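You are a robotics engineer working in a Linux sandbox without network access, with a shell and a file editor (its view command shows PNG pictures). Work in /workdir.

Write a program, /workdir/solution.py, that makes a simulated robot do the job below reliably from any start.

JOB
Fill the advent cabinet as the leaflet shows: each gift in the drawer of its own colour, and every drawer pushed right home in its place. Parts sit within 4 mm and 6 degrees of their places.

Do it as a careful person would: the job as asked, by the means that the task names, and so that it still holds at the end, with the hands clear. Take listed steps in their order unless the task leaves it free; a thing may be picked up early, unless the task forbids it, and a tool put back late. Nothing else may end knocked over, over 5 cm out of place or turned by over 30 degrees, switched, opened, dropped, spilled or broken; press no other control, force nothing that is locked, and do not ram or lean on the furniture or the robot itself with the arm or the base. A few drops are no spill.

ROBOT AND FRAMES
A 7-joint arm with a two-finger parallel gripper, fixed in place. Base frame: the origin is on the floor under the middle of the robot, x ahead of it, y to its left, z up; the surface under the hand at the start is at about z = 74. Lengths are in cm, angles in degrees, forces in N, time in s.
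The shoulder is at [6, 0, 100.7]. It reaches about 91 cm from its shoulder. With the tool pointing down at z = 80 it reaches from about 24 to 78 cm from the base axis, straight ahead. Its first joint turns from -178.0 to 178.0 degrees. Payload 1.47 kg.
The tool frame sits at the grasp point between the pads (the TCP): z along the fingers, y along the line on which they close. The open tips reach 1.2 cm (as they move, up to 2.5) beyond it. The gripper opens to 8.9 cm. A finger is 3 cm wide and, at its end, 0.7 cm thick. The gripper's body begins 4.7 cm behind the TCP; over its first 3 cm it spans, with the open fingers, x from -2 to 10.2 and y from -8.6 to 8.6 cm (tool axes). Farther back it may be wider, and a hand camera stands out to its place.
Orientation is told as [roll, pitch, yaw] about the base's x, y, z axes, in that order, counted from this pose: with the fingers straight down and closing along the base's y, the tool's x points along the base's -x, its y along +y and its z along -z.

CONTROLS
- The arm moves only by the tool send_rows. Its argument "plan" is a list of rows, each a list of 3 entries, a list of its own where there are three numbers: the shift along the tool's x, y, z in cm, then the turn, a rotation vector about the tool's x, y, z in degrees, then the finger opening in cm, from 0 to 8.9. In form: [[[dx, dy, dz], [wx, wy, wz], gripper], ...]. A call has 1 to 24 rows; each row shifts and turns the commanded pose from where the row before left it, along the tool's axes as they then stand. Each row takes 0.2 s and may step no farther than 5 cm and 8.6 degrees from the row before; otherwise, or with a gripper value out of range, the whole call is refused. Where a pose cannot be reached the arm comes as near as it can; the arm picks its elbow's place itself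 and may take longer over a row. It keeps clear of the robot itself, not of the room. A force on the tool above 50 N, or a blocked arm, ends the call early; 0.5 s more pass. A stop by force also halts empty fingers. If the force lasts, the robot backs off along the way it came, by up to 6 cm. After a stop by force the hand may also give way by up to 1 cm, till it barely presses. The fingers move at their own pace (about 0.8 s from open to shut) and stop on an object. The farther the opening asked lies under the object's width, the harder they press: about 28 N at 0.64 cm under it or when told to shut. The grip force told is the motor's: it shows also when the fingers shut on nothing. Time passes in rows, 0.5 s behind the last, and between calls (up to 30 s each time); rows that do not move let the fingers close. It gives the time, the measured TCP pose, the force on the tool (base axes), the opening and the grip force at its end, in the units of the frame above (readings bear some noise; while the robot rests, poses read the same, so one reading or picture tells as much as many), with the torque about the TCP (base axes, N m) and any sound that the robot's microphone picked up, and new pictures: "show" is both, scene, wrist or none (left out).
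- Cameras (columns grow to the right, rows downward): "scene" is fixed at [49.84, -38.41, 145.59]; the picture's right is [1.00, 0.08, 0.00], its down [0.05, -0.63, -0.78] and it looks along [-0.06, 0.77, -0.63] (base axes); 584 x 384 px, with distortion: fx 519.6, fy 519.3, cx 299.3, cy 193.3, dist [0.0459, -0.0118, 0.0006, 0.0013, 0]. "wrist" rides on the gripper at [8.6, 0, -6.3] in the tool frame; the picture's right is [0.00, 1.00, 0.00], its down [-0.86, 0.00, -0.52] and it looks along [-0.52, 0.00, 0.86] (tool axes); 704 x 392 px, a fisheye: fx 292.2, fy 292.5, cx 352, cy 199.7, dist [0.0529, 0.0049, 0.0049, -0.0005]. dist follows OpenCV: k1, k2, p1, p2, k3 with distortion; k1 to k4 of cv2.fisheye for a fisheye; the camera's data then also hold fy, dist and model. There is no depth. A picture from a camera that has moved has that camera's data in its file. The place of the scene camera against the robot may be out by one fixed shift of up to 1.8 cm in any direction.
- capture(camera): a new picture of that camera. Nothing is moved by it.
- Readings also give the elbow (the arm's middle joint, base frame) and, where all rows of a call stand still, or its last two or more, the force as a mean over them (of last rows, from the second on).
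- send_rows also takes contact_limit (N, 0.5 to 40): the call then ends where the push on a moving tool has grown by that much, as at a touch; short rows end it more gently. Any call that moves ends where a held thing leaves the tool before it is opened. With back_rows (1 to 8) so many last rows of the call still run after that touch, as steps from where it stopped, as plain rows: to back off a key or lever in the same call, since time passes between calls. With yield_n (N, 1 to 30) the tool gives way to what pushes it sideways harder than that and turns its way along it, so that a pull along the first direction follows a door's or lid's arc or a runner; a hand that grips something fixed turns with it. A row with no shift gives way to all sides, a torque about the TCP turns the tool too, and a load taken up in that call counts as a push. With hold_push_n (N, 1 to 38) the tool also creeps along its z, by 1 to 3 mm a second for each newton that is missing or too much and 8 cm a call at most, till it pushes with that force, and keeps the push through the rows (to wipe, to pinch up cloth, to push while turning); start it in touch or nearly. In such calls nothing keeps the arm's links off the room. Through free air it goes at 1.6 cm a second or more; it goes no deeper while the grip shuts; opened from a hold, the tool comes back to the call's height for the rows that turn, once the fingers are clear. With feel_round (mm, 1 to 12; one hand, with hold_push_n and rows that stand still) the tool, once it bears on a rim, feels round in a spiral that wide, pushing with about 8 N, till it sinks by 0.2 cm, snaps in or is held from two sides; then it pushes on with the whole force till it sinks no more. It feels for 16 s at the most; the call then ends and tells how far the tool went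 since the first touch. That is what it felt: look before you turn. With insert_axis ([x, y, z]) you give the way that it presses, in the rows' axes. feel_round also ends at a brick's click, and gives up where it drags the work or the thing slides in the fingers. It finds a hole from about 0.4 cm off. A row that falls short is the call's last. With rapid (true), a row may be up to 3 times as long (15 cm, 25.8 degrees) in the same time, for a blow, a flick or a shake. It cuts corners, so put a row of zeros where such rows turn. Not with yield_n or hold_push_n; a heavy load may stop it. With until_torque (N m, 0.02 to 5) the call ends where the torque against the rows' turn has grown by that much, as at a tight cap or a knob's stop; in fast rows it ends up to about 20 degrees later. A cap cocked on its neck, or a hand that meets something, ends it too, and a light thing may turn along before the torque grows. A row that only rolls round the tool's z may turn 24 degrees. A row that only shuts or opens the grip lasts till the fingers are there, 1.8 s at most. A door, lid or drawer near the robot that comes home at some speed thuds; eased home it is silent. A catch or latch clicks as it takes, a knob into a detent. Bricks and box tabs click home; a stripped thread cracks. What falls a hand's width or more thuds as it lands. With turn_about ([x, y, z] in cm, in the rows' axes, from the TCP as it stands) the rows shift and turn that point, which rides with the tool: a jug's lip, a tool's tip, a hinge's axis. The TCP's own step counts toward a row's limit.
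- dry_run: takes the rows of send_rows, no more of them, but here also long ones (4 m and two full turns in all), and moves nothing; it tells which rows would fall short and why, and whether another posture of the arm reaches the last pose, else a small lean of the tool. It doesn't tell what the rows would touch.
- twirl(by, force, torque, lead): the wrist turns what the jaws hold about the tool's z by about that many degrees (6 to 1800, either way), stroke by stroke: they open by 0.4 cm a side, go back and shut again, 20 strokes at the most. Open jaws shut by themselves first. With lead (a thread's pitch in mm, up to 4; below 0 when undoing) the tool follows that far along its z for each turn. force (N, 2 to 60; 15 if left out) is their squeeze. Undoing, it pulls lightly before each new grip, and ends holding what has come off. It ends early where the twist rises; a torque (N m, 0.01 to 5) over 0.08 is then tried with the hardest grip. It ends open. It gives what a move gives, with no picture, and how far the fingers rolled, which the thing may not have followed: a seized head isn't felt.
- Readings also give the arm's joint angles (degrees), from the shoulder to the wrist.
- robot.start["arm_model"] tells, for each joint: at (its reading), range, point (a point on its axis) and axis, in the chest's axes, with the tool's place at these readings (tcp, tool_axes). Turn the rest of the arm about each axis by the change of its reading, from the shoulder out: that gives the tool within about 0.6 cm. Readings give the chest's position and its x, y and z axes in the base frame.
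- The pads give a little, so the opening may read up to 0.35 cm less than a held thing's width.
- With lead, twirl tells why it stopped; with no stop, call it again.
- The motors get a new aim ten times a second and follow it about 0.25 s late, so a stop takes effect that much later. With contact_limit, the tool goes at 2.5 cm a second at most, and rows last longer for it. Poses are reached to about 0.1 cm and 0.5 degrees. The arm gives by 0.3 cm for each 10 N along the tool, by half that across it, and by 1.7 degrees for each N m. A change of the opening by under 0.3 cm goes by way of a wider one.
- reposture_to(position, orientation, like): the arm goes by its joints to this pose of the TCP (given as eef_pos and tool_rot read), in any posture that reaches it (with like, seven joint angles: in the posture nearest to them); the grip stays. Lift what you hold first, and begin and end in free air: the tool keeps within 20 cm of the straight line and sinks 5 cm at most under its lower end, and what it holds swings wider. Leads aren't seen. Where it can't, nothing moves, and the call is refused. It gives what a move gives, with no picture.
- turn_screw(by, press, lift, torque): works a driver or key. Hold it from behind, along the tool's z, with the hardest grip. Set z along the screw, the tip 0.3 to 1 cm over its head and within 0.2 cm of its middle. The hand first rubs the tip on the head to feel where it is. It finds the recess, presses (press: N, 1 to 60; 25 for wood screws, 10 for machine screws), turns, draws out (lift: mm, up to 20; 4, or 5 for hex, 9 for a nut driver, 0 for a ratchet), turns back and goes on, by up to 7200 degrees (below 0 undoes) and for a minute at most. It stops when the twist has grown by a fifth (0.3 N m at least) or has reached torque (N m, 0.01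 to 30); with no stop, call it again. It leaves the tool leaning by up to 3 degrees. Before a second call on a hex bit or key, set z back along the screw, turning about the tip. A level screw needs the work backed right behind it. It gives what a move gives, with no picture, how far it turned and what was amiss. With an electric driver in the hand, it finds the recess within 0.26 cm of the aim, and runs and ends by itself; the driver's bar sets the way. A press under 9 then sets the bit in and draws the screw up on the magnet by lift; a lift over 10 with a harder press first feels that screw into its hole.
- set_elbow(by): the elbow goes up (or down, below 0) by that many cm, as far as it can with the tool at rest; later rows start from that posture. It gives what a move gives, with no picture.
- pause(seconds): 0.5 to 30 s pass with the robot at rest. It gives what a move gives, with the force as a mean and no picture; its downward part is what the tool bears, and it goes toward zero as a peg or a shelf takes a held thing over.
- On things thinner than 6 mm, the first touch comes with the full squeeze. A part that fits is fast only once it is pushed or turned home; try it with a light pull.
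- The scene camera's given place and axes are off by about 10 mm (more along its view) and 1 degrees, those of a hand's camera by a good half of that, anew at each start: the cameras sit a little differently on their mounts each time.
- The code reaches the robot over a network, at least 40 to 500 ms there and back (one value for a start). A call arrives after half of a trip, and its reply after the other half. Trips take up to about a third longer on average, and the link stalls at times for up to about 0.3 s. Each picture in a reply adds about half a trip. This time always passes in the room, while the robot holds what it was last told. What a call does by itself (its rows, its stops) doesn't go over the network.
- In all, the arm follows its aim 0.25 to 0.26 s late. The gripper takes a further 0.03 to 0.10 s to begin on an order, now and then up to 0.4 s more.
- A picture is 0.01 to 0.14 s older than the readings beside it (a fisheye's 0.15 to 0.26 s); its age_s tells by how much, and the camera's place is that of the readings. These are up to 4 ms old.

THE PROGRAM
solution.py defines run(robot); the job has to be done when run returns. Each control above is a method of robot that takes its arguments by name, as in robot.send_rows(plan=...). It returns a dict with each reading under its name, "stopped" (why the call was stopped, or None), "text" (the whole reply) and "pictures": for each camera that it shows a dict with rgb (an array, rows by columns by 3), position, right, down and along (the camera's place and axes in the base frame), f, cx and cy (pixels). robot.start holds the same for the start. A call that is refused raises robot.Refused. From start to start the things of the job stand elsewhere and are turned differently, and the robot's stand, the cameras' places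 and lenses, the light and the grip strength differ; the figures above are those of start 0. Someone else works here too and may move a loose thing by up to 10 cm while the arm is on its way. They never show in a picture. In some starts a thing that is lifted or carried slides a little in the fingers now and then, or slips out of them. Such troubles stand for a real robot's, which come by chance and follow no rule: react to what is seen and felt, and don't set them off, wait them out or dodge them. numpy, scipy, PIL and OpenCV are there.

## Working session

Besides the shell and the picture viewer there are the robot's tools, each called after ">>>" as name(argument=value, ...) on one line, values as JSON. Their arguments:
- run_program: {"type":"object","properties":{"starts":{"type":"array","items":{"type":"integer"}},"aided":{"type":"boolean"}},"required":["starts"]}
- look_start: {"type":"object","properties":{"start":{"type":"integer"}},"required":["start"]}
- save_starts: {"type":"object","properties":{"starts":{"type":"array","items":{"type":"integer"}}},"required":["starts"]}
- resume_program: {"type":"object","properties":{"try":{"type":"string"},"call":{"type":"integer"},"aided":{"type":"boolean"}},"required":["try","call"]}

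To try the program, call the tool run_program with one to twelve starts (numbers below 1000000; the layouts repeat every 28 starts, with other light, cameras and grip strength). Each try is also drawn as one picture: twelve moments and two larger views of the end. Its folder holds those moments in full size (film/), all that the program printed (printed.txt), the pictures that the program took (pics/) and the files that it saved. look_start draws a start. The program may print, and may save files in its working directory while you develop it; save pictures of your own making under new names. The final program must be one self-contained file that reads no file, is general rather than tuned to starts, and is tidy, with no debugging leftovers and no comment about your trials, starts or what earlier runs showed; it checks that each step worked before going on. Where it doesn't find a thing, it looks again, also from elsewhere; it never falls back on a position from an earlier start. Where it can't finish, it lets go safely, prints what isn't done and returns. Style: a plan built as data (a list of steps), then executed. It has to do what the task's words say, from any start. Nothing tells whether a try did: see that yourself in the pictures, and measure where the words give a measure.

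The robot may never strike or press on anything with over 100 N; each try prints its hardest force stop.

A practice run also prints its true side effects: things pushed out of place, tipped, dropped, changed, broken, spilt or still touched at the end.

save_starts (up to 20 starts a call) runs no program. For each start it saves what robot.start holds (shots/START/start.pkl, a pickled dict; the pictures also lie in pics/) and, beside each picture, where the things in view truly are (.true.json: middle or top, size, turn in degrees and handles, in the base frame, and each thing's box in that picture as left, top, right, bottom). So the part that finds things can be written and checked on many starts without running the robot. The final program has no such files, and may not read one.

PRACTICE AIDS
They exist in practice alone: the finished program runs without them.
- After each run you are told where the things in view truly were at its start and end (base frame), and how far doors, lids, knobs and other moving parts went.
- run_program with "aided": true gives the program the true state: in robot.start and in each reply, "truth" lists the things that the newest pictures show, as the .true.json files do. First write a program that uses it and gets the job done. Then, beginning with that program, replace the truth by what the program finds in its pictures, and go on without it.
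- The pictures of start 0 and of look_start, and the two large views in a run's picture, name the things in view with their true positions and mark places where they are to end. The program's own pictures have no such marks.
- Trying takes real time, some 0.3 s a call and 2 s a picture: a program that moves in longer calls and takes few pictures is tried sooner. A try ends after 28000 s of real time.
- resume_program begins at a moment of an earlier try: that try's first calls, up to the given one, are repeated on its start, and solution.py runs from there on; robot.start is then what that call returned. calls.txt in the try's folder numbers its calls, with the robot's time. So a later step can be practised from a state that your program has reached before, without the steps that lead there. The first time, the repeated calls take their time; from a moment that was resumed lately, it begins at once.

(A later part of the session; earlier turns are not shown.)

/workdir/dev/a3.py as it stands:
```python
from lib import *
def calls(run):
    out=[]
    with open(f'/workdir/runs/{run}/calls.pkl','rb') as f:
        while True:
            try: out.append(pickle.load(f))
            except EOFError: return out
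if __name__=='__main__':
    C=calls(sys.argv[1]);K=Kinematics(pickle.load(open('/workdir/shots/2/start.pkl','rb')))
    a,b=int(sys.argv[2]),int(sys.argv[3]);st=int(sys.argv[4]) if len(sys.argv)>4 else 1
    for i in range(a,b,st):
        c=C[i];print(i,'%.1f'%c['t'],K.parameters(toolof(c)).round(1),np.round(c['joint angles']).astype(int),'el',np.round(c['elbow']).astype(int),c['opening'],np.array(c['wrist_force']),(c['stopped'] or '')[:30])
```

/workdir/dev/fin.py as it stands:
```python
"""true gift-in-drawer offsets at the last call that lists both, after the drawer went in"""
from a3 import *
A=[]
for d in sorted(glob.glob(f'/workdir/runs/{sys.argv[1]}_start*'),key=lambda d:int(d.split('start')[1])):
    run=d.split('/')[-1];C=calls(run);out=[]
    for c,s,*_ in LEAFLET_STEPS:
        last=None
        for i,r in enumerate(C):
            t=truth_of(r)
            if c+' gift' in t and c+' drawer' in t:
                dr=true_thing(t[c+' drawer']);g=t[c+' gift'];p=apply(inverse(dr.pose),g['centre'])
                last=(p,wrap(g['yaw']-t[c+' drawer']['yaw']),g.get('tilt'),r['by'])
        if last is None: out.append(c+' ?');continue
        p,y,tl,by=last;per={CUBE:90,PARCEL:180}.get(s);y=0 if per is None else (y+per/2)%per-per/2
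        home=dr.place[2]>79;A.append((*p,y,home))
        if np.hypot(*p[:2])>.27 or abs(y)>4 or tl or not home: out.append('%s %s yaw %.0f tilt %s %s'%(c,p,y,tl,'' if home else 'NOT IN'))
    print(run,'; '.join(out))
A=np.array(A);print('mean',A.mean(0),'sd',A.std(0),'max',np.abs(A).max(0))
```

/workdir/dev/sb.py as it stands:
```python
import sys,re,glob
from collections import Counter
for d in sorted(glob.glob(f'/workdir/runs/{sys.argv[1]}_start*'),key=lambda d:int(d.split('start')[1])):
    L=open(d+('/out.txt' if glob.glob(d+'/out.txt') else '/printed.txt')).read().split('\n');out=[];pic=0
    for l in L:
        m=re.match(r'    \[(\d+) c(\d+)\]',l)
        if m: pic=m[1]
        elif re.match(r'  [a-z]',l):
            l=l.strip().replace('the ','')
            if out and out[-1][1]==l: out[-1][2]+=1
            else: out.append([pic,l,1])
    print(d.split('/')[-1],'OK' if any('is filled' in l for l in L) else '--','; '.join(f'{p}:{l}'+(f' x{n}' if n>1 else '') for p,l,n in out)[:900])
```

View /tmp/v.png

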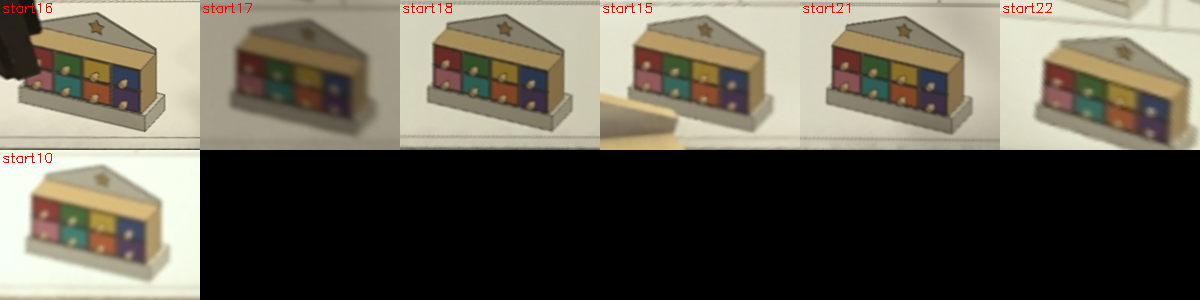

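>>> run_program(starts=[41,40,28,29,31,32,34,35,37,39,44,52], aided=true)

```text
start 41: the program ran to its end; ended at 1260 s after 585 calls; force stops 0; side effects: none; picture: runs/022_start41/film.png
truly, at the start (base frame, cm): advent cabinet middle [69.4, 22.0, 83.5], turned -90.0 degrees; red drawer middle [64.1, 39.5, 76.7], turned -90.0 degrees; red ribbon reel middle [42.1, 42.7, 75.3], turned 87.0 degrees; green drawer middle [43.0, 9.3, 76.4], turned -108.0 degrees; green ink cube middle [72.6, 36.6, 75.8], turned 71.0 degrees; yellow drawer middle [66.6, -5.0, 76.7], turned -3.0 degrees; yellow glitter pot middle [43.3, 48.9, 75.4], turned -154.0 degrees; blue drawer middle [58.1, 60.9, 75.8], turned -73.0 degrees; blue tiny parcel middle [56.0, 9.8, 75.8], turned -53.0 degrees; pink drawer middle [54.7, -4.1, 76.7], turned -134.0 degrees; pink ink cube middle [59.9, 25.3, 75.8], turned 47.0 degrees; teal drawer middle [65.5, 48.2, 76.7], turned -36.0 degrees; teal glitter pot middle [69.2, 5.2, 75.9], turned -93.0 degrees; orange drawer middle [51.3, 41.8, 76.7], turned 17.0 degrees; orange tiny parcel middle [58.9, 19.6, 75.8], turned 53.0 degrees; purple drawer middle [61.6, 11.1, 76.7], turned 179.0 degrees
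truly, at the end (base frame, cm): advent cabinet middle [70.0, 19.0, 83.5], turned -90.0 degrees; red drawer middle [68.2, 27.0, 84.5], turned -90.0 degrees; green drawer middle [68.2, 21.6, 84.5], turned -90.0 degrees; yellow drawer middle [68.2, 16.4, 84.5], turned -90.0 degrees; blue drawer middle [68.3, 11.0, 84.5], turned -90.0 degrees; pink drawer middle [68.3, 27.1, 80.3], turned -90.0 degrees; teal drawer middle [68.3, 21.6, 80.3], turned -90.0 degrees; orange drawer middle [68.3, 16.4, 80.3], turned -90.0 degrees; purple drawer middle [68.3, 10.9, 80.3], turned -90.0 degrees; black project board middle [59.5, 22.0, 74.4], turned -90.0 degrees
The cabinet is filled.

start 40: the program crashed; ended at 1062 s after 437 calls; force stops 0; side effects: none; picture: runs/022_start40/film.png
truly, at the start (base frame, cm): advent cabinet middle [61.8, 22.2, 83.5], turned -45.0 degrees; red drawer middle [44.1, 30.3, 76.7], turned 173.0 degrees; red ribbon reel middle [40.0, 15.6, 75.8], turned -68.0 degrees; green drawer middle [57.5, -7.7, 76.7], turned -9.0 degrees; green ink cube middle [81.8, -3.8, 75.3], turned 67.0 degrees; yellow drawer middle [72.0, 3.0, 76.7], turned 149.0 degrees; yellow glitter pot middle [44.4, 54.8, 75.0], turned -59.0 degrees; blue drawer middle [29.6, 21.6, 76.7], turned -73.0 degrees; blue tiny parcel middle [49.6, 8.0, 75.8], turned -1.0 degrees; pink drawer middle [66.5, -12.7, 76.7], turned 50.0 degrees; pink ink cube middle [56.4, 2.6, 75.8], turned -42.0 degrees; teal drawer middle [39.5, 37.0, 76.7], turned -45.0 degrees; teal glitter pot middle [39.9, 49.9, 75.0], turned 44.0 degrees; orange drawer middle [49.4, 18.9, 76.7], turned 93.0 degrees; orange tiny parcel middle [33.0, 12.9, 75.2], turned -144.0 degrees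; purple drawer middle [63.0, 7.3, 76.7], turned -123.0 degrees
truly, at the end (base frame, cm): advent cabinet middle [60.9, 16.8, 83.5], turned -45.0 degrees; red drawer middle [54.0, 21.2, 84.5], turned -45.0 degrees; green drawer middle [57.8, 17.4, 84.5], turned -45.0 degrees; yellow drawer middle [61.6, 13.7, 84.5], turned -44.0 degrees; blue drawer middle [65.4, 10.0, 84.5], turned -44.0 degrees; pink drawer middle [53.9, 21.3, 80.3], turned -45.0 degrees; teal drawer middle [57.8, 17.5, 80.3], turned -45.0 degrees; orange drawer middle [35.3, 30.0, 76.7], turned -126.0 degrees; orange tiny parcel middle [46.9, 33.0, 75.8], turned -151.0 degrees; purple drawer middle [54.0, 1.3, 76.7], turned -48.0 degrees; purple ribbon reel middle [66.9, 27.5, 74.9], turned 27.0 degrees; black project board middle [54.8, 15.2, 74.4], turned -45.0 degrees
solution.py:1272: RuntimeWarning: divide by zero encountered in divide
  return shifted(T, back * height / back[2])
solution.py:1272: RuntimeWarning: invalid value encountered in divide
  return shifted(T, back * height / back[2])
Traceback (most recent call last):
  File "solution.py", line 2241, in run
    _run(robot);D('real %.0f cpu %.0f'%(time.time()-_T0,time.process_time()))
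    ~~~~^^^^^^^
  File "solution.py", line 2175, in run
    step.action(job, *step.arguments)
    ~~~~~~~~~~~^^^^^^^^^^^^^^^^^^^^^^
  File "solution.py", line 1994, in pack
    move, _ = self.reach_for(gift, self.grip_choice(gift, top_grips(gift)))
              ~~~~~~~~~~~~~~^^^^^^^^^^^^^^^^^^^^^^^^^^^^^^^^^^^^^^^^^^^^^^^
  File "solution.py", line 1793, in reach_for
    move = choose()
  File "solution.py", line 1967, in <lambda>
    return lambda: next((Move(g, None) for g in self.planner.usable_grips(part, grips) if self.planner.is_flat(part)), None)
                   ~~~~^^^^^^^^^^^^^^^^^^^^^^^^^^^^^^^^^^^^^^^^^^^^^^^^^^^^^^^^^^^^^^^^^^^^^^^^^^^^^^^^^^^^^^^^^^^^^^^^^^^^^
  File "solution.py", line 1967, in <genexpr>
    return lambda: next((Move(g, None) for g in self.planner.usable_grips(part, grips) if self.planner.is_flat(part)), None)
                                                ~~~~~~~~~~~~~~~~~~~~~~~~~^^^^^^^^^^^^^
  File "solution.py", line 1413, in <genexpr>
    return (g for g in sorted(grips, key=cost) if self.can_descend(thing.pose @ g.pose, g, obstacles))
                                                  ~~~~~~~~~~~~~~~~^^^^^^^^^^^^^^^^^^^^^^^^^^^^^^^^^^^
  File "solution.py", line 1384, in can_descend
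    way = [T] + line(T, above(T), 2.4)
                ~~~~^^^^^^^^^^^^^^^^^^
  File "solution.py", line 1057, in line
    n = int(max(distance / step, angle / swing)) + 1
        ~~~^^^^^^^^^^^^^^^^^^^^^^^^^^^^^^^^^^^^^
ValueError: cannot convert float NaN to integer

start 28: the program ran to its end; ended at 1778 s after 704 calls; force stops 0; side effects: none; picture: runs/022_start28/film.png
truly, at the start (base frame, cm): advent cabinet middle [33.7, 56.6, 83.5], turned 135.0 degrees; red drawer middle [14.0, 57.7, 76.7], turned -129.0 degrees; red ribbon reel middle [47.9, 15.2, 74.9], turned -153.0 degrees; green drawer middle [36.5, 28.7, 76.7], turned -45.0 degrees; green ink cube middle [57.2, 38.5, 75.8], turned 85.0 degrees; yellow drawer middle [51.8, 31.7, 76.7], turned -45.0 degrees; yellow glitter pot middle [4.6, 67.7, 75.0], turned 65.0 degrees; blue drawer middle [-1.9, 55.6, 76.4], turned -150.0 degrees; blue tiny parcel middle [15.7, 37.9, 74.9], turned -142.0 degrees; pink drawer middle [45.1, 24.9, 76.7], turned 75.0 degrees; pink ink cube middle [39.5, 61.7, 74.9], turned 7.0 degrees; teal drawer middle [11.7, 75.2, 76.4], turned 112.0 degrees; teal glitter pot middle [29.3, 50.8, 75.9], turned -133.0 degrees; orange drawer middle [9.0, 50.8, 76.7], turned -71.0 degrees; orange tiny parcel middle [32.3, 19.0, 74.9], turned -160.0 degrees; purple drawer middle [41.1, 39.6, 76.7], turned 54.0 degrees
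truly, at the end (base frame, cm): advent cabinet middle [29.6, 55.2, 83.5], turned -45.0 degrees; red drawer middle [22.7, 59.6, 84.5], turned -45.0 degrees; green drawer middle [26.5, 55.8, 84.5], turned -45.0 degrees; yellow drawer middle [30.2, 52.1, 84.5], turned -45.0 degrees; blue drawer middle [34.0, 48.3, 84.5], turned -45.0 degrees; pink drawer middle [22.7, 59.6, 80.3], turned -45.0 degrees; teal drawer middle [26.5, 55.8, 80.3], turned -45.0 degrees; orange drawer middle [30.3, 52.0, 80.3], turned -45.0 degrees; purple drawer middle [34.1, 48.3, 80.3], turned -45.0 degrees; black project board middle [30.1, 47.0, 74.4], turned -45.0 degrees
The cabinet is filled.

start 29: the program ran to its end; ended at 1206 s after 523 calls; force stops 0; side effects: none; picture: runs/022_start29/film.png
truly, at the start (base frame, cm): advent cabinet middle [65.7, 16.0, 83.2], turned -31.0 degrees; red drawer middle [51.9, 38.2, 76.7], turned -172.0 degrees; red ribbon reel middle [33.5, -8.9, 75.4], turned 68.0 degrees; green drawer middle [33.2, 6.8, 76.4], turned -165.0 degrees; green ink cube middle [63.9, -3.3, 75.8], turned -91.0 degrees; yellow drawer middle [51.3, -10.5, 76.7], turned -156.0 degrees; yellow glitter pot middle [40.7, 19.8, 75.9], turned 38.0 degrees; blue drawer middle [36.0, 45.1, 76.7], turned -48.0 degrees; blue tiny parcel middle [30.9, 26.3, 74.9], turned -92.0 degrees; pink drawer middle [41.6, -11.0, 76.7], turned 87.0 degrees; pink ink cube middle [43.3, 44.2, 75.8], turned 166.0 degrees; teal drawer middle [58.4, 54.4, 75.8], turned -98.0 degrees; teal glitter pot middle [45.1, 51.6, 75.0], turned 80.0 degrees; orange drawer middle [40.0, 34.2, 76.7], turned 93.0 degrees; orange tiny parcel middle [60.2, 1.7, 75.8], turned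 73.0 degrees; purple drawer middle [50.3, -0.2, 76.7], turned 97.0 degrees
truly, at the end (base frame, cm): advent cabinet middle [59.9, 19.9, 83.5], turned -90.0 degrees; red drawer middle [58.2, 28.0, 84.5], turned -90.0 degrees; green drawer middle [58.2, 22.6, 84.5], turned -90.0 degrees; yellow drawer middle [58.1, 17.2, 84.5], turned -90.0 degrees; blue drawer middle [58.1, 11.8, 84.5], turned -90.0 degrees; pink drawer middle [58.2, 27.9, 80.3], turned -90.0 degrees; teal drawer middle [58.2, 22.5, 80.3], turned -90.0 degrees; orange drawer middle [58.1, 17.2, 80.3], turned -90.0 degrees; purple drawer middle [58.1, 11.9, 80.3], turned -90.0 degrees; black project board middle [49.5, 17.0, 74.4], turned -90.0 degrees
The cabinet is filled.

start 31: the program ran to its end; ended at 1284 s after 530 calls; force stops 0; side effects: none; picture: runs/022_start31/film.png
truly, at the start (base frame, cm): advent cabinet middle [33.1, 60.5, 83.2], turned -125.0 degrees; red drawer middle [17.4, 59.1, 76.7], turned -45.0 degrees; red ribbon reel middle [33.0, 41.5, 75.8], turned 76.0 degrees; green drawer middle [29.2, 24.4, 76.7], turned 138.0 degrees; green ink cube middle [23.1, 63.4, 75.8], turned -37.0 degrees; yellow drawer middle [48.9, 28.0, 76.7], turned -90.0 degrees; yellow glitter pot middle [19.3, 27.9, 75.4], turned -127.0 degrees; blue drawer middle [-6.1, 72.4, 75.8], turned -110.0 degrees; blue tiny parcel middle [14.7, 47.1, 75.8], turned -92.0 degrees; pink drawer middle [39.1, 19.0, 76.7], turned -45.0 degrees; pink ink cube middle [26.2, 33.1, 75.8], turned 71.0 degrees; teal drawer middle [7.1, 68.4, 76.7], turned -15.0 degrees; teal glitter pot middle [3.1, 41.0, 75.2], turned -43.0 degrees; orange drawer middle [6.1, 52.9, 76.7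], turned 70.0 degrees; orange tiny parcel middle [25.4, 46.6, 75.8], turned 126.0 degrees; purple drawer middle [42.1, 34.4, 76.7], turned -45.0 degrees
truly, at the end (base frame, cm): advent cabinet middle [33.8, 51.0, 83.5], turned -45.0 degrees; red drawer middle [26.8, 55.5, 84.5], turned -45.0 degrees; green drawer middle [30.7, 51.6, 84.5], turned -45.0 degrees; yellow drawer middle [34.4, 47.9, 84.5], turned -45.0 degrees; blue drawer middle [38.2, 44.1, 84.5], turned -45.0 degrees; pink drawer middle [26.9, 55.5, 80.3], turned -45.0 degrees; teal drawer middle [30.7, 51.6, 80.3], turned -45.0 degrees; orange drawer middle [34.5, 47.9, 80.3], turned -45.0 degrees; purple drawer middle [38.2, 44.1, 80.3], turned -45.0 degrees; black project board middle [26.5, 43.5, 74.4], turned -45.0 degrees
The cabinet is filled.

start 32: the program ran to its end; ended at 1175 s after 482 calls; force stops 0; side effects: none; picture: runs/022_start32/film.png
truly, at the start (base frame, cm): advent cabinet middle [33.7, 54.2, 83.5], turned 0.0 degrees; red drawer middle [16.2, 48.9, 76.7], turned 0.0 degrees; red ribbon reel middle [39.8, 63.6, 74.9], turned 165.0 degrees; green drawer middle [51.1, 35.7, 76.7], turned 0.0 degrees; green ink cube middle [21.6, 28.1, 75.3], turned 178.0 degrees; yellow drawer middle [63.7, 45.6, 76.7], turned -47.0 degrees; yellow glitter pot middle [5.6, 68.2, 75.0], turned -96.0 degrees; blue drawer middle [5.7, 39.2, 76.7], turned 63.0 degrees; blue tiny parcel middle [50.1, 42.2, 75.8], turned -102.0 degrees; pink drawer middle [64.8, 29.3, 76.7], turned -94.0 degrees; pink ink cube middle [56.2, 50.9, 75.8], turned 9.0 degrees; teal drawer middle [7.5, 49.0, 76.7], turned 0.0 degrees; teal glitter pot middle [33.7, 45.3,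 75.9], turned 9.0 degrees; orange drawer middle [18.7, 37.5, 76.7], turned 18.0 degrees; orange tiny parcel middle [23.7, 44.7, 75.8], turned -167.0 degrees; purple drawer middle [51.2, 48.7, 76.7], turned 0.0 degrees
truly, at the end (base frame, cm): advent cabinet middle [33.7, 54.2, 83.5], turned 0.0 degrees; red drawer middle [25.7, 52.5, 84.5], turned 0.0 degrees; green drawer middle [31.0, 52.4, 84.5], turned 0.0 degrees; yellow drawer middle [36.3, 52.4, 84.5], turned 0.0 degrees; blue drawer middle [41.8, 52.4, 84.5], turned 0.0 degrees; pink drawer middle [25.7, 52.5, 80.3], turned 0.0 degrees; teal drawer middle [31.1, 52.5, 80.3], turned 0.0 degrees; orange drawer middle [36.4, 52.4, 80.3], turned 0.0 degrees; purple drawer middle [41.7, 52.4, 80.3], turned 0.0 degrees; black project board middle [33.7, 44.2, 74.4], turned 0.0 degrees
The cabinet is filled.

start 34: the program ran to its end; ended at 1273 s after 520 calls; force stops 0; side effects: none; picture: runs/022_start34/film.png
truly, at the start (base frame, cm): advent cabinet middle [41.3, 48.7, 83.3], turned -117.0 degrees; red drawer middle [22.3, 50.3, 76.7], turned 14.0 degrees; red ribbon reel middle [35.0, 10.8, 74.9], turned -37.0 degrees; green drawer middle [40.8, 20.8, 76.7], turned 145.0 degrees; green ink cube middle [58.5, 29.1, 75.8], turned -141.0 degrees; yellow drawer middle [53.5, 15.5, 76.7], turned -44.0 degrees; yellow glitter pot middle [2.9, 62.0, 75.0], turned -5.0 degrees; blue drawer middle [9.1, 49.0, 76.7], turned -45.0 degrees; blue tiny parcel middle [37.5, 29.6, 75.8], turned 121.0 degrees; pink drawer middle [41.5, 7.0, 76.7], turned 102.0 degrees; pink ink cube middle [47.7, 33.5, 75.8], turned 1.0 degrees; teal drawer middle [14.7, 60.0, 76.7], turned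 -91.0 degrees; teal glitter pot middle [6.7, 40.5, 75.4], turned 139.0 degrees; orange drawer middle [15.6, 41.3, 76.7], turned -174.0 degrees; orange tiny parcel middle [24.6, 22.8, 75.5], turned -172.0 degrees; purple drawer middle [49.2, 27.3, 76.7], turned -45.0 degrees
truly, at the end (base frame, cm): advent cabinet middle [39.1, 42.1, 83.5], turned -45.0 degrees; red drawer middle [32.2, 46.4, 84.5], turned -45.0 degrees; green drawer middle [36.0, 42.7, 84.5], turned -45.0 degrees; yellow drawer middle [39.9, 38.9, 84.5], turned -45.0 degrees; blue drawer middle [43.6, 35.2, 84.5], turned -45.0 degrees; pink drawer middle [32.2, 46.4, 80.3], turned -45.0 degrees; teal drawer middle [36.0, 42.7, 80.3], turned -45.0 degrees; orange drawer middle [39.8, 39.0, 80.3], turned -45.0 degrees; purple drawer middle [43.6, 35.2, 80.3], turned -45.0 degrees; black project board middle [33.6, 36.4, 74.4], turned -45.0 degrees
The cabinet is filled.

start 35: the program ran to its end; ended at 1268 s after 513 calls; force stops 0; side effects: none; picture: runs/022_start35/film.png
truly, at the start (base frame, cm): advent cabinet middle [39.1, 47.8, 83.3], turned 49.0 degrees; red drawer middle [14.7, 53.9, 76.7], turned 103.0 degrees; red ribbon reel middle [46.5, 21.7, 75.8], turned -164.0 degrees; green drawer middle [31.6, 22.9, 76.7], turned -1.0 degrees; green ink cube middle [21.7, 44.9, 75.8], turned -103.0 degrees; yellow drawer middle [55.7, 29.2, 76.7], turned -154.0 degrees; yellow glitter pot middle [29.2, 64.3, 75.0], turned 125.0 degrees; blue drawer middle [-4.3, 60.0, 75.8], turned 36.0 degrees; blue tiny parcel middle [19.1, 25.3, 74.9], turned 74.0 degrees; pink drawer middle [42.0, 13.1, 76.7], turned -51.0 degrees; pink ink cube middle [18.4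, 41.2, 75.8], turned -41.0 degrees; teal drawer middle [11.5, 75.7, 75.8], turned 87.0 degrees; teal glitter pot middle [34.3, 60.0, 75.0], turned -135.0 degrees; orange drawer middle [7.4, 44.5, 76.7], turned 127.0 degrees; orange tiny parcel middle [34.2, 31.7, 75.8], turned -63.0 degrees; purple drawer middle [46.4, 36.2, 76.7], turned -87.0 degrees
truly, at the end (base frame, cm): advent cabinet middle [35.7, 45.5, 83.5], turned -45.0 degrees; red drawer middle [28.7, 49.9, 84.5], turned -45.0 degrees; green drawer middle [32.5, 46.2, 84.5], turned -45.0 degrees; yellow drawer middle [36.3, 42.4, 84.5], turned -45.0 degrees; blue drawer middle [40.1, 38.7, 84.5], turned -45.0 degrees; pink drawer middle [28.7, 49.9, 80.3], turned -45.0 degrees; teal drawer middle [32.6, 46.1, 80.3], turned -45.0 degrees; orange drawer middle [36.4, 42.4, 80.3], turned -45.0 degrees; purple drawer middle [40.2, 38.6, 80.3], turned -45.0 degrees; black project board middle [30.1, 40.0, 74.4], turned -45.0 degrees
The cabinet is filled.

start 37: the program ran to its end; ended at 1709 s after 744 calls; force stops 0; side effects: none; picture: runs/022_start37/film.png
truly, at the start (base frame, cm): advent cabinet middle [54.8, 29.3, 83.5], turned -45.0 degrees; red drawer middle [38.6, 37.9, 76.7], turned -45.0 degrees; red ribbon reel middle [47.9, 25.2, 75.8], turned -72.0 degrees; green drawer middle [54.2, 4.0, 76.7], turned -45.0 degrees; green ink cube middle [53.2, 19.2, 75.8], turned -55.0 degrees; yellow drawer middle [69.5, 7.0, 76.7], turned -45.0 degrees; yellow glitter pot middle [41.8, 24.4, 75.9], turned 71.0 degrees; blue drawer middle [25.5, 46.7, 76.3], turned -40.0 degrees; blue tiny parcel middle [45.5, 18.1, 75.8], turned 134.0 degrees; pink drawer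 middle [58.9, -7.8, 76.7], turned -42.0 degrees; pink ink cube middle [72.7, -4.3, 74.9], turned -153.0 degrees; teal drawer middle [32.5, 44.1, 76.7], turned -45.0 degrees; teal glitter pot middle [35.2, 61.6, 75.0], turned -63.0 degrees; orange drawer middle [24.5, 33.4, 76.7], turned -122.0 degrees; orange tiny parcel middle [24.1, 23.5, 75.5], turned 108.0 degrees; purple drawer middle [63.4, 13.2, 76.7], turned -45.0 degrees
truly, at the end (base frame, cm): advent cabinet middle [54.9, 29.4, 83.5], turned -44.0 degrees; red drawer middle [47.9, 33.8, 84.5], turned -44.0 degrees; green drawer middle [51.7, 30.0, 84.5], turned -44.0 degrees; yellow drawer middle [55.5, 26.3, 84.5], turned -44.0 degrees; blue drawer middle [59.3, 22.5, 84.5], turned -45.0 degrees; pink drawer middle [47.9, 33.7, 80.3], turned -44.0 degrees; teal drawer middle [51.7, 30.0, 80.3], turned -44.0 degrees; orange drawer middle [55.6, 26.2, 80.3], turned -44.0 degrees; purple drawer middle [62.5, 8.8, 76.7], turned -51.0 degrees; purple ribbon reel middle [62.9, 8.4, 76.6], turned 144.0 degrees; black project board middle [47.7, 22.3, 74.4], turned -45.0 degrees
Not done: put the purple gift into its drawer; centre the purple gift; slide the purple drawer into its cell; push the purple drawer home

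start 39: the program ran to its end; ended at 1300 s after 554 calls; force stops 0; side effects: none; picture: runs/022_start39/film.png
truly, at the start (base frame, cm): advent cabinet middle [41.4, 61.7, 83.3], turned -89.0 degrees; red drawer middle [24.5, 66.2, 76.7], turned -45.0 degrees; red ribbon reel middle [29.0, 32.8, 75.5], turned -151.0 degrees; green drawer middle [37.0, 41.2, 76.7], turned -119.0 degrees; green ink cube middle [43.5, 21.7, 75.8], turned 60.0 degrees; yellow drawer middle [58.1, 39.3, 76.7], turned 156.0 degrees; yellow glitter pot middle [11.7, 67.5, 75.9], turned -63.0 degrees; blue drawer middle [2.6, 68.4, 76.2], turned -87.0 degrees; blue tiny parcel middle [8.6, 63.4, 75.8], turned -117.0 degrees; pink drawer middle [46.5, 28.6, 76.7], turned -51.0 degrees; pink ink cube middle [28.7, 72.3, 75.8], turned -138.0 degrees; teal drawer middle [22.7, 77.3, 76.7], turned -149.0 degrees; teal glitter pot middle [11.0, 47.7, 75.0], turned 49.0 degrees; orange drawer middle [15.5, 58.0, 76.7], turned -36.0 degrees; orange tiny parcel middle [18.5, 46.4, 75.8], turned 4.0 degrees; purple drawer middle [49.2, 45.2, 76.7], turned -83.0 degrees
truly, at the end (base frame, cm): advent cabinet middle [41.0, 57.9, 83.5], turned -45.0 degrees; red drawer middle [34.1, 62.4, 84.5], turned -45.0 degrees; green drawer middle [37.9, 58.6, 84.5], turned -45.0 degrees; yellow drawer middle [41.7, 54.8, 84.5], turned -45.0 degrees; blue drawer middle [45.4, 51.1, 84.5], turned -45.0 degrees; pink drawer middle [34.1, 62.4, 80.3], turned -45.0 degrees; teal drawer middle [37.9, 58.6, 80.3], turned -45.0 degrees; orange drawer middle [41.6, 54.9, 80.3], turned -45.0 degrees; purple drawer middle [45.5, 51.0, 80.3], turned -45.0 degrees; black project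 board middle [33.6, 50.6, 74.4], turned -45.0 degrees
The cabinet is filled.

start 44: the program ran to its end; ended at 1274 s after 535 calls; force stops 0; side effects: none; picture: runs/022_start44/film.png
truly, at the start (base frame, cm): advent cabinet middle [28.7, 68.6, 83.0], turned 153.0 degrees; red drawer middle [9.1, 69.4, 76.7], turned 32.0 degrees; red ribbon reel middle [5.5, 41.4, 74.9], turned 179.0 degrees; green drawer middle [25.1, 33.6, 76.7], turned 97.0 degrees; green ink cube middle [-5.3, 50.2, 74.9], turned -148.0 degrees; yellow drawer middle [39.4, 34.4, 76.7], turned -118.0 degrees; yellow glitter pot middle [24.4, 44.1, 75.9], turned 87.0 degrees; blue drawer middle [-7.7, 61.4, 76.7], turned -36.0 degrees; blue tiny parcel middle [27.6, 52.7, 75.8], turned 67.0 degrees; pink drawer middle [32.0, 26.1, 76.7], turned -45.0 degrees; pink ink cube middle [52.7, 35.4, 74.9], turned 117.0 degrees; teal drawer middle [1.6, 78.3, 76.5], turned -23.0 degrees; teal glitter pot middle [11.5, 43.1, 75.9], turned -78.0 degrees; orange drawer middle [11.8, 55.8, 76.7], turned 47.0 degrees; orange tiny parcel middle [-2.5, 57.3, 75.8], turned -43.0 degrees; purple drawer middle [33.1, 41.2, 76.7], turned -22.0 degrees
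truly, at the end (base frame, cm): advent cabinet middle [29.3, 52.1, 83.5], turned -44.0 degrees; red drawer middle [22.3, 56.4, 84.5], turned -44.0 degrees; green drawer middle [26.2, 52.6, 84.5], turned -44.0 degrees; yellow drawer middle [30.0, 48.9, 84.5], turned -44.0 degrees; blue drawer middle [33.9, 45.2, 84.5], turned -44.0 degrees; pink drawer middle [22.3, 56.4, 80.3], turned -44.0 degrees; teal drawer middle [26.1, 52.7, 80.3], turned -44.0 degrees; orange drawer middle [30.0, 48.9, 80.3], turned -44.0 degrees; purple drawer middle [33.9, 45.2, 80.3], turned -44.0 degrees; black project board middle [19.4, 50.6, 74.4], turned -45.0 degrees
The cabinet is filled.

start 52: the program ran to its end; ended at 1285 s after 584 calls; force stops 0; side effects: none; picture: runs/022_start52/film.png
truly, at the start (base frame, cm): advent cabinet middle [45.7, 56.6, 83.1], turned 30.0 degrees; red drawer middle [23.6, 58.9, 76.7], turned 69.0 degrees; red ribbon reel middle [32.1, 47.7, 75.8], turned 15.0 degrees; green drawer middle [39.5, 37.4, 76.7], turned -128.0 degrees; green ink cube middle [25.7, 25.3, 74.9], turned 46.0 degrees; yellow drawer middle [56.5, 30.1, 76.7], turned -53.0 degrees; yellow glitter pot middle [18.0, 38.1, 75.9], turned -72.0 degrees; blue drawer middle [4.1, 74.0, 75.8], turned -157.0 degrees; blue tiny parcel middle [11.7, 44.3, 75.8], turned 39.0 degrees; pink drawer middle [43.4, 21.0, 76.7], turned 61.0 degrees; pink ink cube middle [29.5, 66.7, 75.8], turned -73.0 degrees; teal drawer middle [13.0, 66.9, 76.7], turned 71.0 degrees; teal glitter pot middle [7.5, 53.0, 75.9], turned 154.0 degrees; orange drawer middle [16.5, 53.4, 76.7], turned -131.0 degrees; orange tiny parcel middle [31.7, 25.0, 75.8], turned 14.0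 degrees; purple drawer middle [49.2, 34.4, 76.7], turned -45.0 degrees
truly, at the end (base frame, cm): advent cabinet middle [41.1, 50.9, 83.5], turned -45.0 degrees; red drawer middle [34.2, 55.3, 84.5], turned -45.0 degrees; green drawer middle [37.9, 51.6, 84.5], turned -45.0 degrees; yellow drawer middle [41.7, 47.7, 84.5], turned -45.0 degrees; blue drawer middle [45.5, 43.9, 84.5], turned -45.0 degrees; pink drawer middle [34.2, 55.3, 80.3], turned -45.0 degrees; teal drawer middle [37.9, 51.5, 80.3], turned -45.0 degrees; orange drawer middle [41.7, 47.7, 80.3], turned -45.0 degrees; purple drawer middle [45.5, 43.9, 80.3], turned -45.0 degrees; black project board middle [33.6, 43.5, 74.4], turned -45.0 degrees
The cabinet is filled.
```

```bash
cd /workdir/dev; python sb.py 022 | cut -c1-420; python fin.py 022 | cut -c1-260
```

```text
022_start28 OK 17:red drawer slipped out of fingers; 37:yellow gift can't be gripped as it lies; 50:blue gift can't be gripped as it lies; 78:teal gift has slid in its drawer
022_start29 OK 
022_start31 OK 66:arm was stopped on its way
022_start32 OK 
022_start34 OK 
022_start35 OK 
022_start37 -- 63:orange gift slipped out of fingers; 79:purple drawer slipped out of fingers; 96:purple gift isn't to be seen x7
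022_start39 OK 35:yellow gift has slid in its drawer
022_start40 -- 40:blue gift can't be gripped as it lies
022_start41 OK 18:red drawer slipped out of fingers; 34:green drawer slipped out of fingers; 45:yellow gift slipped out of fingers; 64:pink gift slipped out of fingers
022_start44 OK 
022_start52 OK 62:fingers didn't close squarely on teal gift; 70:teal gift has slid in its drawer
022_start28 purple ?
022_start29 purple ?
022_start31 purple ?
022_start32 purple ?
022_start34 
022_start35 
022_start37 purple ?
022_start39 purple ?
022_start40 orange [-9.25  6.72 -0.9 ] yaw -25 tilt 180 NOT IN; purple ?
022_start41 purple ?
022_start44 purple ?
022_start52 yellow [-0.14  0.23 -0.4 ] yaw 0 tilt 0 ; purple ?
mean [-0.11  0.09 -0.48 -0.35  0.99] sd [0.99 0.73 0.06 2.74 0.11] max [ 9.25  6.72  0.9  25.    1.  ]
```

```bash
cd /workdir/dev; cat pr.sh; grep -n "" ../runs/022_start37/out.txt | sed -n '/put the purple/,$p' | head -70 | cut -c1-200
```

```text
awk -v a=$2 -v b=$3 '{if(match($0,/^    \[[0-9]+/)){p=substr($0,6,RLENGTH-5)+0}; if(p>=a&&p<=b)print}' /workdir/runs/$1/out.txt | cut -c1-${4:-150}
161:put the purple gift into its drawer
162:    [71 c402] reposture
163:    [73 c411] picked purple gift op 2.62 of 2.60 [39.  8. 80. -0. -0. 37.]
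164:    [74 c413] find purple drawer [63.92 13.81 76.7 ] tilt 0 [0.72 0.08 0.   1.  ]
165:    [74 c413] load purple gift 0.05 0.0 [-0.08  0.07  2.63]
166:centre the purple gift
167:    [75 c421] seat purple gift [0.04 0.37] 0 sc 0.97
168:    [75 c424] t969 row 9: touch  F [-0.4 -1.   1.1] q  feel_down
169:    [76 c429] seat purple gift [-0.02  0.34] 0 sc 0.97
170:    [76 c432] t985 row 11: touch  F [0.2 0.  0.7] q  feel_down
171:    [77 c437] seat purple gift [0.07 0.04] 0 sc 0.98
172:slide the purple drawer into its cell
173:    [78 c439] seat purple gift [0.07 0.04] 0 sc 0.98
174:    [78 c444] picked purple drawer op 4.82 of 4.80 [ 57.  11.  80.  16. -25.  34.]
175:    [79 c445] load purple drawer 0.08 0.0 [2.41 0.08 2.89]
176:    [79 c446] t1012 row 11: the held thing left the tool  F [ 0.3 -0.1  1.8] q  travel
177:  the purple drawer slipped out of the fingers
178:    [80 c450] NOT FOUND purple gift 1
179:put the purple gift into its drawer
180:    [81 c453] NOT FOUND purple gift 1
181:    [81 c453] seat purple gift [-0.59 -1.12] 0 sc 0.47
182:    [82 c456] NOT FOUND purple gift 1
183:    [83 c458] NOT FOUND purple gift 2
184:    [83 c458] NOT FOUND purple gift 1
185:    [84 c460] NOT FOUND purple gift 3
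186:    [84 c460] NOT FOUND purple gift 1
187:    [84 c462] reposture
188:    [85 c463] NOT FOUND purple gift 4
189:    [85 c463] NOT FOUND purple gift 1
190:    [86 c465] NOT FOUND purple gift 5
191:    [86 c465] NOT FOUND purple gift 1
192:    [87 c467] NOT FOUND purple gift 6
193:    [87 c467] NOT FOUND purple gift 1
194:    [88 c469] NOT FOUND purple gift 7
195:    [88 c469] NOT FOUND purple gift 1
196:    [89 c471] NOT FOUND purple gift 8
197:    [89 c471] NOT FOUND purple gift 1
198:    [90 c473] NOT FOUND purple gift 9
199:    [90 c473] NOT FOUND purple gift 1
200:    [90 c475] reposture
201:    [91 c476] NOT FOUND purple gift 10
202:    [91 c476] NOT FOUND purple gift 1
203:    [92 c478] NOT FOUND purple gift 11
204:    [92 c478] NOT FOUND purple gift 1
205:    [93 c480] NOT FOUND purple gift 12
206:    [93 c480] NOT FOUND purple gift 1
207:    [93 c482] reposture
208:    [94 c483] NOT FOUND purple gift 13
209:    [94 c483] NOT FOUND purple gift 1
210:    [95 c485] NOT FOUND purple gift 14
211:    [95 c485] NOT FOUND purple gift 1
212:    [96 c487] NOT FOUND purple gift 15
213:    [96 c487] NOT FOUND purple gift 1
214:  the purple gift isn't to be seen
215:    [97 c489] NOT FOUND purple gift 1
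216:put the purple gift into its drawer
217:    [97 c493] reposture
218:    [98 c494] NOT FOUND purple gift 1
219:    [98 c494] seat purple gift [-0.62 -1.12] 0 sc 0.47
220:    [99 c497] NOT FOUND purple gift 1
221:    [100 c499] NOT FOUND purple gift 2
222:    [100 c499] NOT FOUND purple gift 1
223:    [101 c501] NOT FOUND purple gift 3
224:    [101 c501] NOT FOUND purple gift 1
225:    [102 c503] NOT FOUND purple gift 4
226:    [102 c503] NOT FOUND purple gift 1
227:    [103 c505] NOT FOUND purple gift 5
228:    [103 c505] NOT FOUND purple gift 1
229:    [104 c507] NOT FOUND purple gift 6
230:    [104 c507] NOT FOUND purple gift 1
```

```bash
cd /workdir/dev; grep -n "orange\|cam\|can't" ../runs/022_start40/out.txt | cut -c1-220; tail -22 ../runs/022_start40/out.txt | cut -c1-200; cat v1.py
```

```text
2:    [6 c15] cam [ 8.78 -0.07 -5.89] [-24.18 -24.89  88.36] missing [] odd [('cabinet', 2), ('green gift', 19), ('orange gift', 90)]
4:    [7 c23] picked orange drawer op 4.82 of 4.80 [ 46.  24.  81. -11. -28. -21.]
86:  the blue gift can't be gripped as it lies
156:put the orange gift into its drawer
157:    [68 c416] find orange gift [33.   12.84 75.26] tilt 90 [ 0.93 -0.26  0.29  1.  ]
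158:    [68 c420] picked orange gift op 2.19 of 2.22 [30. 25. 79. -0. -0. 10.]
161:    [69 c427] find orange gift [46.78 32.99 76.16] tilt 90 [ 0.86 -0.21  0.32  1.  ]
162:    [69 c431] picked orange gift op 2.19 of 2.22 [ 53.  42.  80. -60.   2. -92.]
164:    [70 c437] find orange gift [46.85 32.91 75.81] tilt 180 [ 0.88 -0.38  0.31  1.  ]
    [63 c390] seat teal gift [-0.11 -0.04] 0 sc 0.98
slide the teal drawer into its cell
    [64 c392] seat teal gift [-0.14 -0.01] 0 sc 0.97
    [64 c397] picked teal drawer op 4.8 of 4.80 [ 50.  44.  80.  20. -22.  43.]
    [65 c398] load teal drawer 0.02 0.0 [2.38 0.08 2.87]
    [66 c401] cab [ 0.03 -0.  ] 0.02 sup 0.88
    [66 c401] load teal drawer 0.01 0.0 [2.37 0.08 2.88]
    [66 c401] seat teal gift [-0.14 -0.04] 0 sc 0.84
    [66 c405] cell True [-0.63  0.22 -0.5 ] q [ 37.  14. -21. 134.  73.  19. -95.]
push the teal drawer home
    [66 c411] t996 row 10: touch  F [-1.1 -0.5 -0.2] q  push_home
    [67 c413] cab [-0.04 -0.01] 0.01 sup 0.88
    [67 c413] home teal drawer True -0.04 0.97
put the orange gift into its drawer
    [68 c416] find orange gift [33.   12.84 75.26] tilt 90 [ 0.93 -0.26  0.29  1.  ]
    [68 c420] picked orange gift op 2.19 of 2.22 [30. 25. 79. -0. -0. 10.]
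    [68 c422] t1023 row 12: touch  F [-0.2 -0.3  0.2] q  feel_down
    [68 c424] set down [46.92 33.04 76.16]
    [69 c427] find orange gift [46.78 32.99 76.16] tilt 90 [ 0.86 -0.21  0.32  1.  ]
    [69 c431] picked orange gift op 2.19 of 2.22 [ 53.  42.  80. -60.   2. -92.]
    [69 c435] set down [46.92 33.04 75.81]
    [70 c437] find orange gift [46.85 32.91 75.81] tilt 180 [ 0.88 -0.38  0.31  1.  ]
from lib import *
# usage: run name indices [r]
run,name,idx=sys.argv[1],sys.argv[2],eval(sys.argv[3]);r=int(sys.argv[4]) if len(sys.argv)>4 else 60
L=logs(run);ims=[]
for i in idx:
    l=L[i];v=view_of(l);S=state_of(L[min(i+1,len(L)-1)]);S0=state_of(l);tr=truth_of(l).get(name)
    t=S.get(name) or S0.get(name)
    if L[min(i+1,len(L)-1)]['state'][name][1]=='arm': t=S0.get(name)
    c=np.array(tr['centre']) if tr else t.place
    print(i,l['tag'],'t%.0f'%l['t'],'truth',tr and (tr['centre'],tr['yaw'],tr.get('tilt')),'est',t and (t.place,round(heading(t.pose[:3,0])),round(t.tilt)))
    im=overlay(v,[t] if t else [],c,r,max(1,160//r));cv2.putText(im,str(i),(3,15),0,.5,(0,255,0));ims.append(im)
n=min(len(ims),1280//ims[0].shape[1])
while len(ims)%n: ims.append(ims[0]*0)
cv2.imwrite('/tmp/v.png',np.vstack([np.hstack(ims[k:k+n]) for k in range(0,len(ims),n)]))
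```

```bash
cd /workdir/dev; python v1.py 022_start40 'orange gift' '[0,1,4,5,68,69,70]' 40 | cut -c1-200; cp /tmp/v.png /tmp/v1.png;  python v1.py 022_start37 'purple drawer' '[78,79,80,81]' 80 | cut -c1-200; python - <<'E'
import cv2,numpy as np
a,b=cv2.imread('/tmp/v1.png'),cv2.imread('/tmp/v.png')
cv2.imwrite('/tmp/v.png',np.vstack([a,b]))
E
```

```text
0 run>survey>views_from t8 truth ([33.0, 12.9, 75.2], -144.0, 90) est None
1 run>survey>views_from t12 truth ([33.0, 12.9, 75.2], -144.0, 90) est None
4 run>survey>views_from t25 truth ([33.0, 12.9, 75.2], -144.0, 90) est None
5 run>survey>views_from t30 truth ([33.0, 12.9, 75.2], -144.0, 90) est None
68 reach_for>inspect>look t1004 truth ([33.0, 12.9, 75.2], -144.0, 90) est (array([46.92, 33.04, 76.16]), 63, 90)
69 reach_for>inspect>look t1036 truth ([46.9, 33.0, 76.1], -141.0, 90) est (array([46.92, 33.04, 75.81]), 29, 0)
70 reach_for>inspect>look t1062 truth ([46.9, 33.0, 75.8], -151.0, 180) est (array([46.92, 33.04, 75.81]), 29, 0)
78 reach_for>inspect>look t997 truth ([63.4, 13.2, 76.7], -45.0, 0) est (array([64.01, 13.75, 76.7 ]), -45, 0)
79 run>slide_in>look t1008 truth ([63.4, 13.2, 78.6], -45.0, 0) est (array([64.  , 13.75, 78.58]), -45, 0)
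80 run>regroup>views_from t1019 truth ([62.5, 8.8, 76.7], -51.0, 0) est (array([63.16,  9.29, 76.7 ]), -51, 0)
81 reach_for>inspect>look t1026 truth ([62.5, 8.8, 76.7], -51.0, 0) est (array([63.16,  9.28, 76.7 ]), -51, 0)
```

View /tmp/v.png

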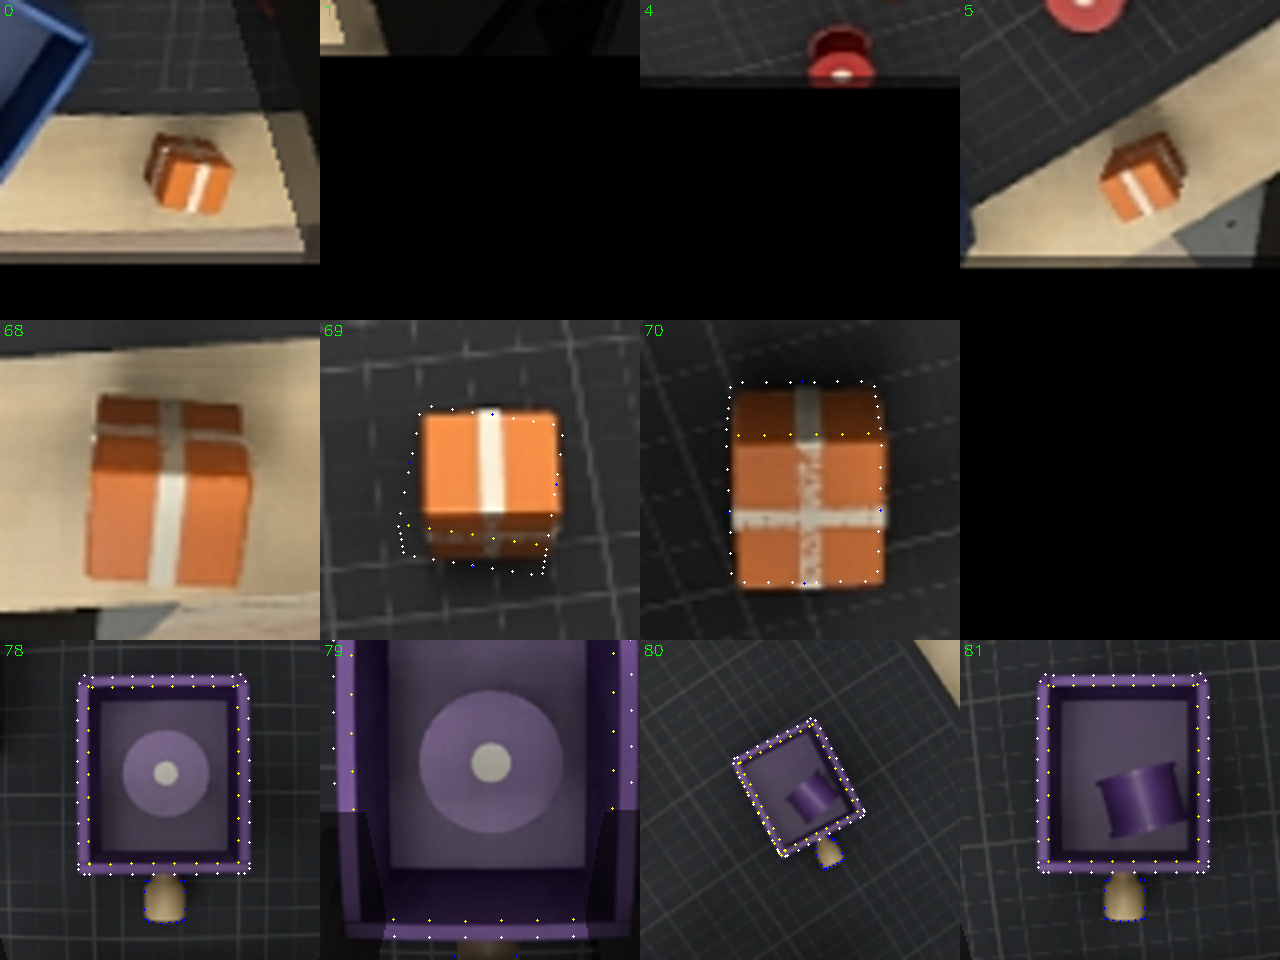

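```bash
cd /workdir/dev; echo 28; sh pr.sh 022_start28 33 39 170; echo ..; sh pr.sh 022_start28 48 52 170; echo ..; sh pr.sh 022_start28 76 80 170; echo 40; sh pr.sh 022_start40 38 42 170; echo 31;  sh pr.sh 022_start31 64 67 220; echo 39; sh pr.sh 022_start39 32 37; echo 52; sh pr.sh 022_start52 60 71
```

```text
28
    [33 c207] seat green gift [-0.    0.14] -1 sc 0.95
    [33 c211] picked green drawer op 4.81 of 4.80 [ 43.  45.  80.  20. -22.  43.]
    [34 c212] load green drawer 0.03 0.0 [2.46 0.01 2.91]
    [35 c215] cab [0.03 0.02] 0.12 sup 0.85
    [35 c215] load green drawer 0.00 0.0 [2.46 0.01 2.91]
    [35 c215] seat green gift [-0.1   0.17] 0 sc 0.78
    [35 c219] cell True [-0.07 -1.2  -3.2 ] q [-46. -24. 122. 132.  12.  10.  27.]
push the green drawer home
    [35 c225] t597 row 13: touch  F [-0.9 -0.7 -0.6] q  push_home
    [36 c227] cab [-0.07  0.01] 0.03 sup 0.85
    [36 c227] home green drawer True -0.04 0.88
put the yellow gift into its drawer
    [36 c228] reposture
    [37 c235] picked yellow drawer op 4.82 of 4.80 [57. 35. 81.  0.  0. 10.]
    [37 c237] t630 row 12: touch  F [0.5 0.8 0. ] q  feel_down
    [37 c239] set down [53.6  34.18 76.7 ]
  the yellow gift can't be gripped as it lies
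put the yellow gift into its drawer
..
    [48 c304] cab [-0.    0.02] 0.05 sup 0.85
    [48 c304] home yellow drawer True -0.06 0.90
put the blue gift into its drawer
    [48 c307] reposture
    [50 c310] find blue drawer [-1.49 54.82 76.37] tilt 12 [0.92 0.29 0.   2.  ]
    [50 c315] picked blue drawer op 5.59 of 5.60 [ 55.  98.  81.   1.  -3. -67.]
    [50 c317] t824 row 12: touch  F [0.6 0.2 0.3] q  feel_down
    [50 c319] set down [ 5.06 58.35 76.7 ]
  the blue gift can't be gripped as it lies
put the blue gift into its drawer
    [52 c328] reposture
..
    [76 c489] seat teal gift [-0.07  0.03] 0 sc 0.97
    [76 c493] picked teal drawer op 4.79 of 4.80 [ 50.  82.  80.  20. -22.  42.]
    [77 c494] load teal drawer 0.03 0.0 [2.29 0.03 2.92]
    [78 c497] cab [0.01 0.01] 0.09 sup 0.85
    [78 c497] load teal drawer 0.00 0.0 [2.29 0.04 2.92]
    [78 c497] seat teal gift [-0.04  0.73] 0 sc 0.90
  the teal gift has slid in its drawer
    [79 c498] load teal drawer 0.00 0.0 [2.29 0.04 2.92]
    [79 c501] t1297 row 12: touch  F [-1.3  0.   0. ] q  feel_down
    [79 c503] set down [18.27 45.13 76.7 ]
    [79 c505] reposture
centre the teal gift
40
    [38 c231] cab [-0.01 -0.01] 0.13 sup 0.86
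    [38 c231] home yellow drawer True -0.08 0.96
put the blue gift into its drawer
    [38 c234] reposture
    [40 c241] picked blue drawer op 4.79 of 4.80 [ 33.  42.  80.   0.  -0. -25.]
    [40 c245] set down [50.13 33.65 76.7 ]
  the blue gift can't be gripped as it lies
put the blue gift into its drawer
    [42 c254] reposture
31
    [64 c390] load teal drawer 0.07 0.0 [2.28 0.05 2.98]
    [65 c393] cab [ 0.   -0.03] 0.04 sup 0.87
    [65 c393] load teal drawer 0.01 0.0 [2.27 0.05 2.98]
    [65 c393] seat teal gift [ 0.06 -0.07] 0 sc 0.94
    [65 c397] cell True [0.35 0.21 0.6 ] q [  86.   28.   -9.  109.  144.  -22. -115.]
push the teal drawer home
    [65 c403] t975 row 10: touch  F [-0.9 -0.1 -0.5] q  push_home
    [66 c405] cab [-0.01 -0.02] 0.02 sup 0.88
    [66 c405] home teal drawer True -0.03 0.93
put the orange gift into its drawer
    [66 c406] t984  [('out of reach', 'row 17 (row 17: joint 6, 7 at its end (1 is at the shoulder); short by 0.1 cm an')] F [ 0.3 -0.1 -0.3] q [  22.   79.   99.  107.   87.  -94. -175.] travel
    [66 c409] reposture
  the arm was stopped on its way
put the orange gift into its drawer
39
    [32 c194] seat yellow gift [-0.07 -0.07] 0 sc 0.97
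slide the yellow drawer into its cell
    [33 c195] seat yellow gift [-0.07 -0.07] 0 sc 0.96
    [33 c199] picked yellow drawer op 4.79 of 4.80 [61. 35. 80. 30. -3. 84.]
    [34 c200] load yellow drawer 0.01 0.0 [2.32 0.03 2.88]
    [35 c204] cab [0.01 0.01] 0.05 sup 0.87
    [35 c204] load yellow drawer 0.01 0.0 [2.3  0.03 2.88]
    [35 c204] seat yellow gift [-0.37 -0.07] 0 sc 0.85
  the yellow gift has slid in its drawer
    [36 c205] load yellow drawer 0.00 0.0 [2.3  0.03 2.88]
    [36 c208] t516 row 12: touch  F [ 0.2 -0.2  0.5] q  feel_down
    [36 c210] set down [36.4  40.14 76.7 ]
    [36 c212] reposture
centre the yellow gift
52
    [60 c379] cab [0.   0.02] -0.03 sup 0.85
    [60 c379] home pink drawer True -0.06 0.83
put the teal gift into its drawer
    [60 c381] reposture
    [62 c387] find teal drawer [12.09 67.24 76.55] tilt 13 [0.96 0.29 0.   2.  ]
    [62 c392] picked teal drawer op 4.79 of 4.80 [68. 85. 80.  1.  6. 76.]
    [62 c394] t899 row 12: touch  F [0.2 0.2 0.2] q  feel_down
    [62 c396] set down [31.44 38.05 76.7 ]
  the fingers didn't close squarely on the teal gift
put the teal gift into its drawer
    [65 c414] picked teal gift op 2.44 of 2.52 [60. 86. 80.  0.  0. 12.]
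    [66 c416] load teal gift 0.02 0.0 [-0.09  0.02  2.78]
centre the teal gift
    [67 c423] seat teal gift [-0.04  0.03] 0 sc 0.98
slide the teal drawer into its cell
    [68 c425] seat teal gift [-0.04  0.03] 0 sc 0.98
    [68 c429] picked teal drawer op 4.76 of 4.80 [ 43.  53.  80.  20. -22.  43.]
    [69 c430] load teal drawer 0.01 0.0 [2.3 0.  2.8]
    [70 c433] cab [ 0.04 -0.04] 0.10 sup 0.89
    [70 c433] load teal drawer 0.01 0.0 [2.29 0.   2.81]
    [70 c433] seat teal gift [-0.3   0.52] 0 sc 0.94
  the teal gift has slid in its drawer
    [71 c434] load teal drawer 0.00 0.0 [2.29 0.   2.81]
    [71 c437] t990 row 12: touch  F [-0.7 -0.4  0.1] q  feel_down
    [71 c439] set down [31.44 38.05 76.7 ]
centre the teal gift
```

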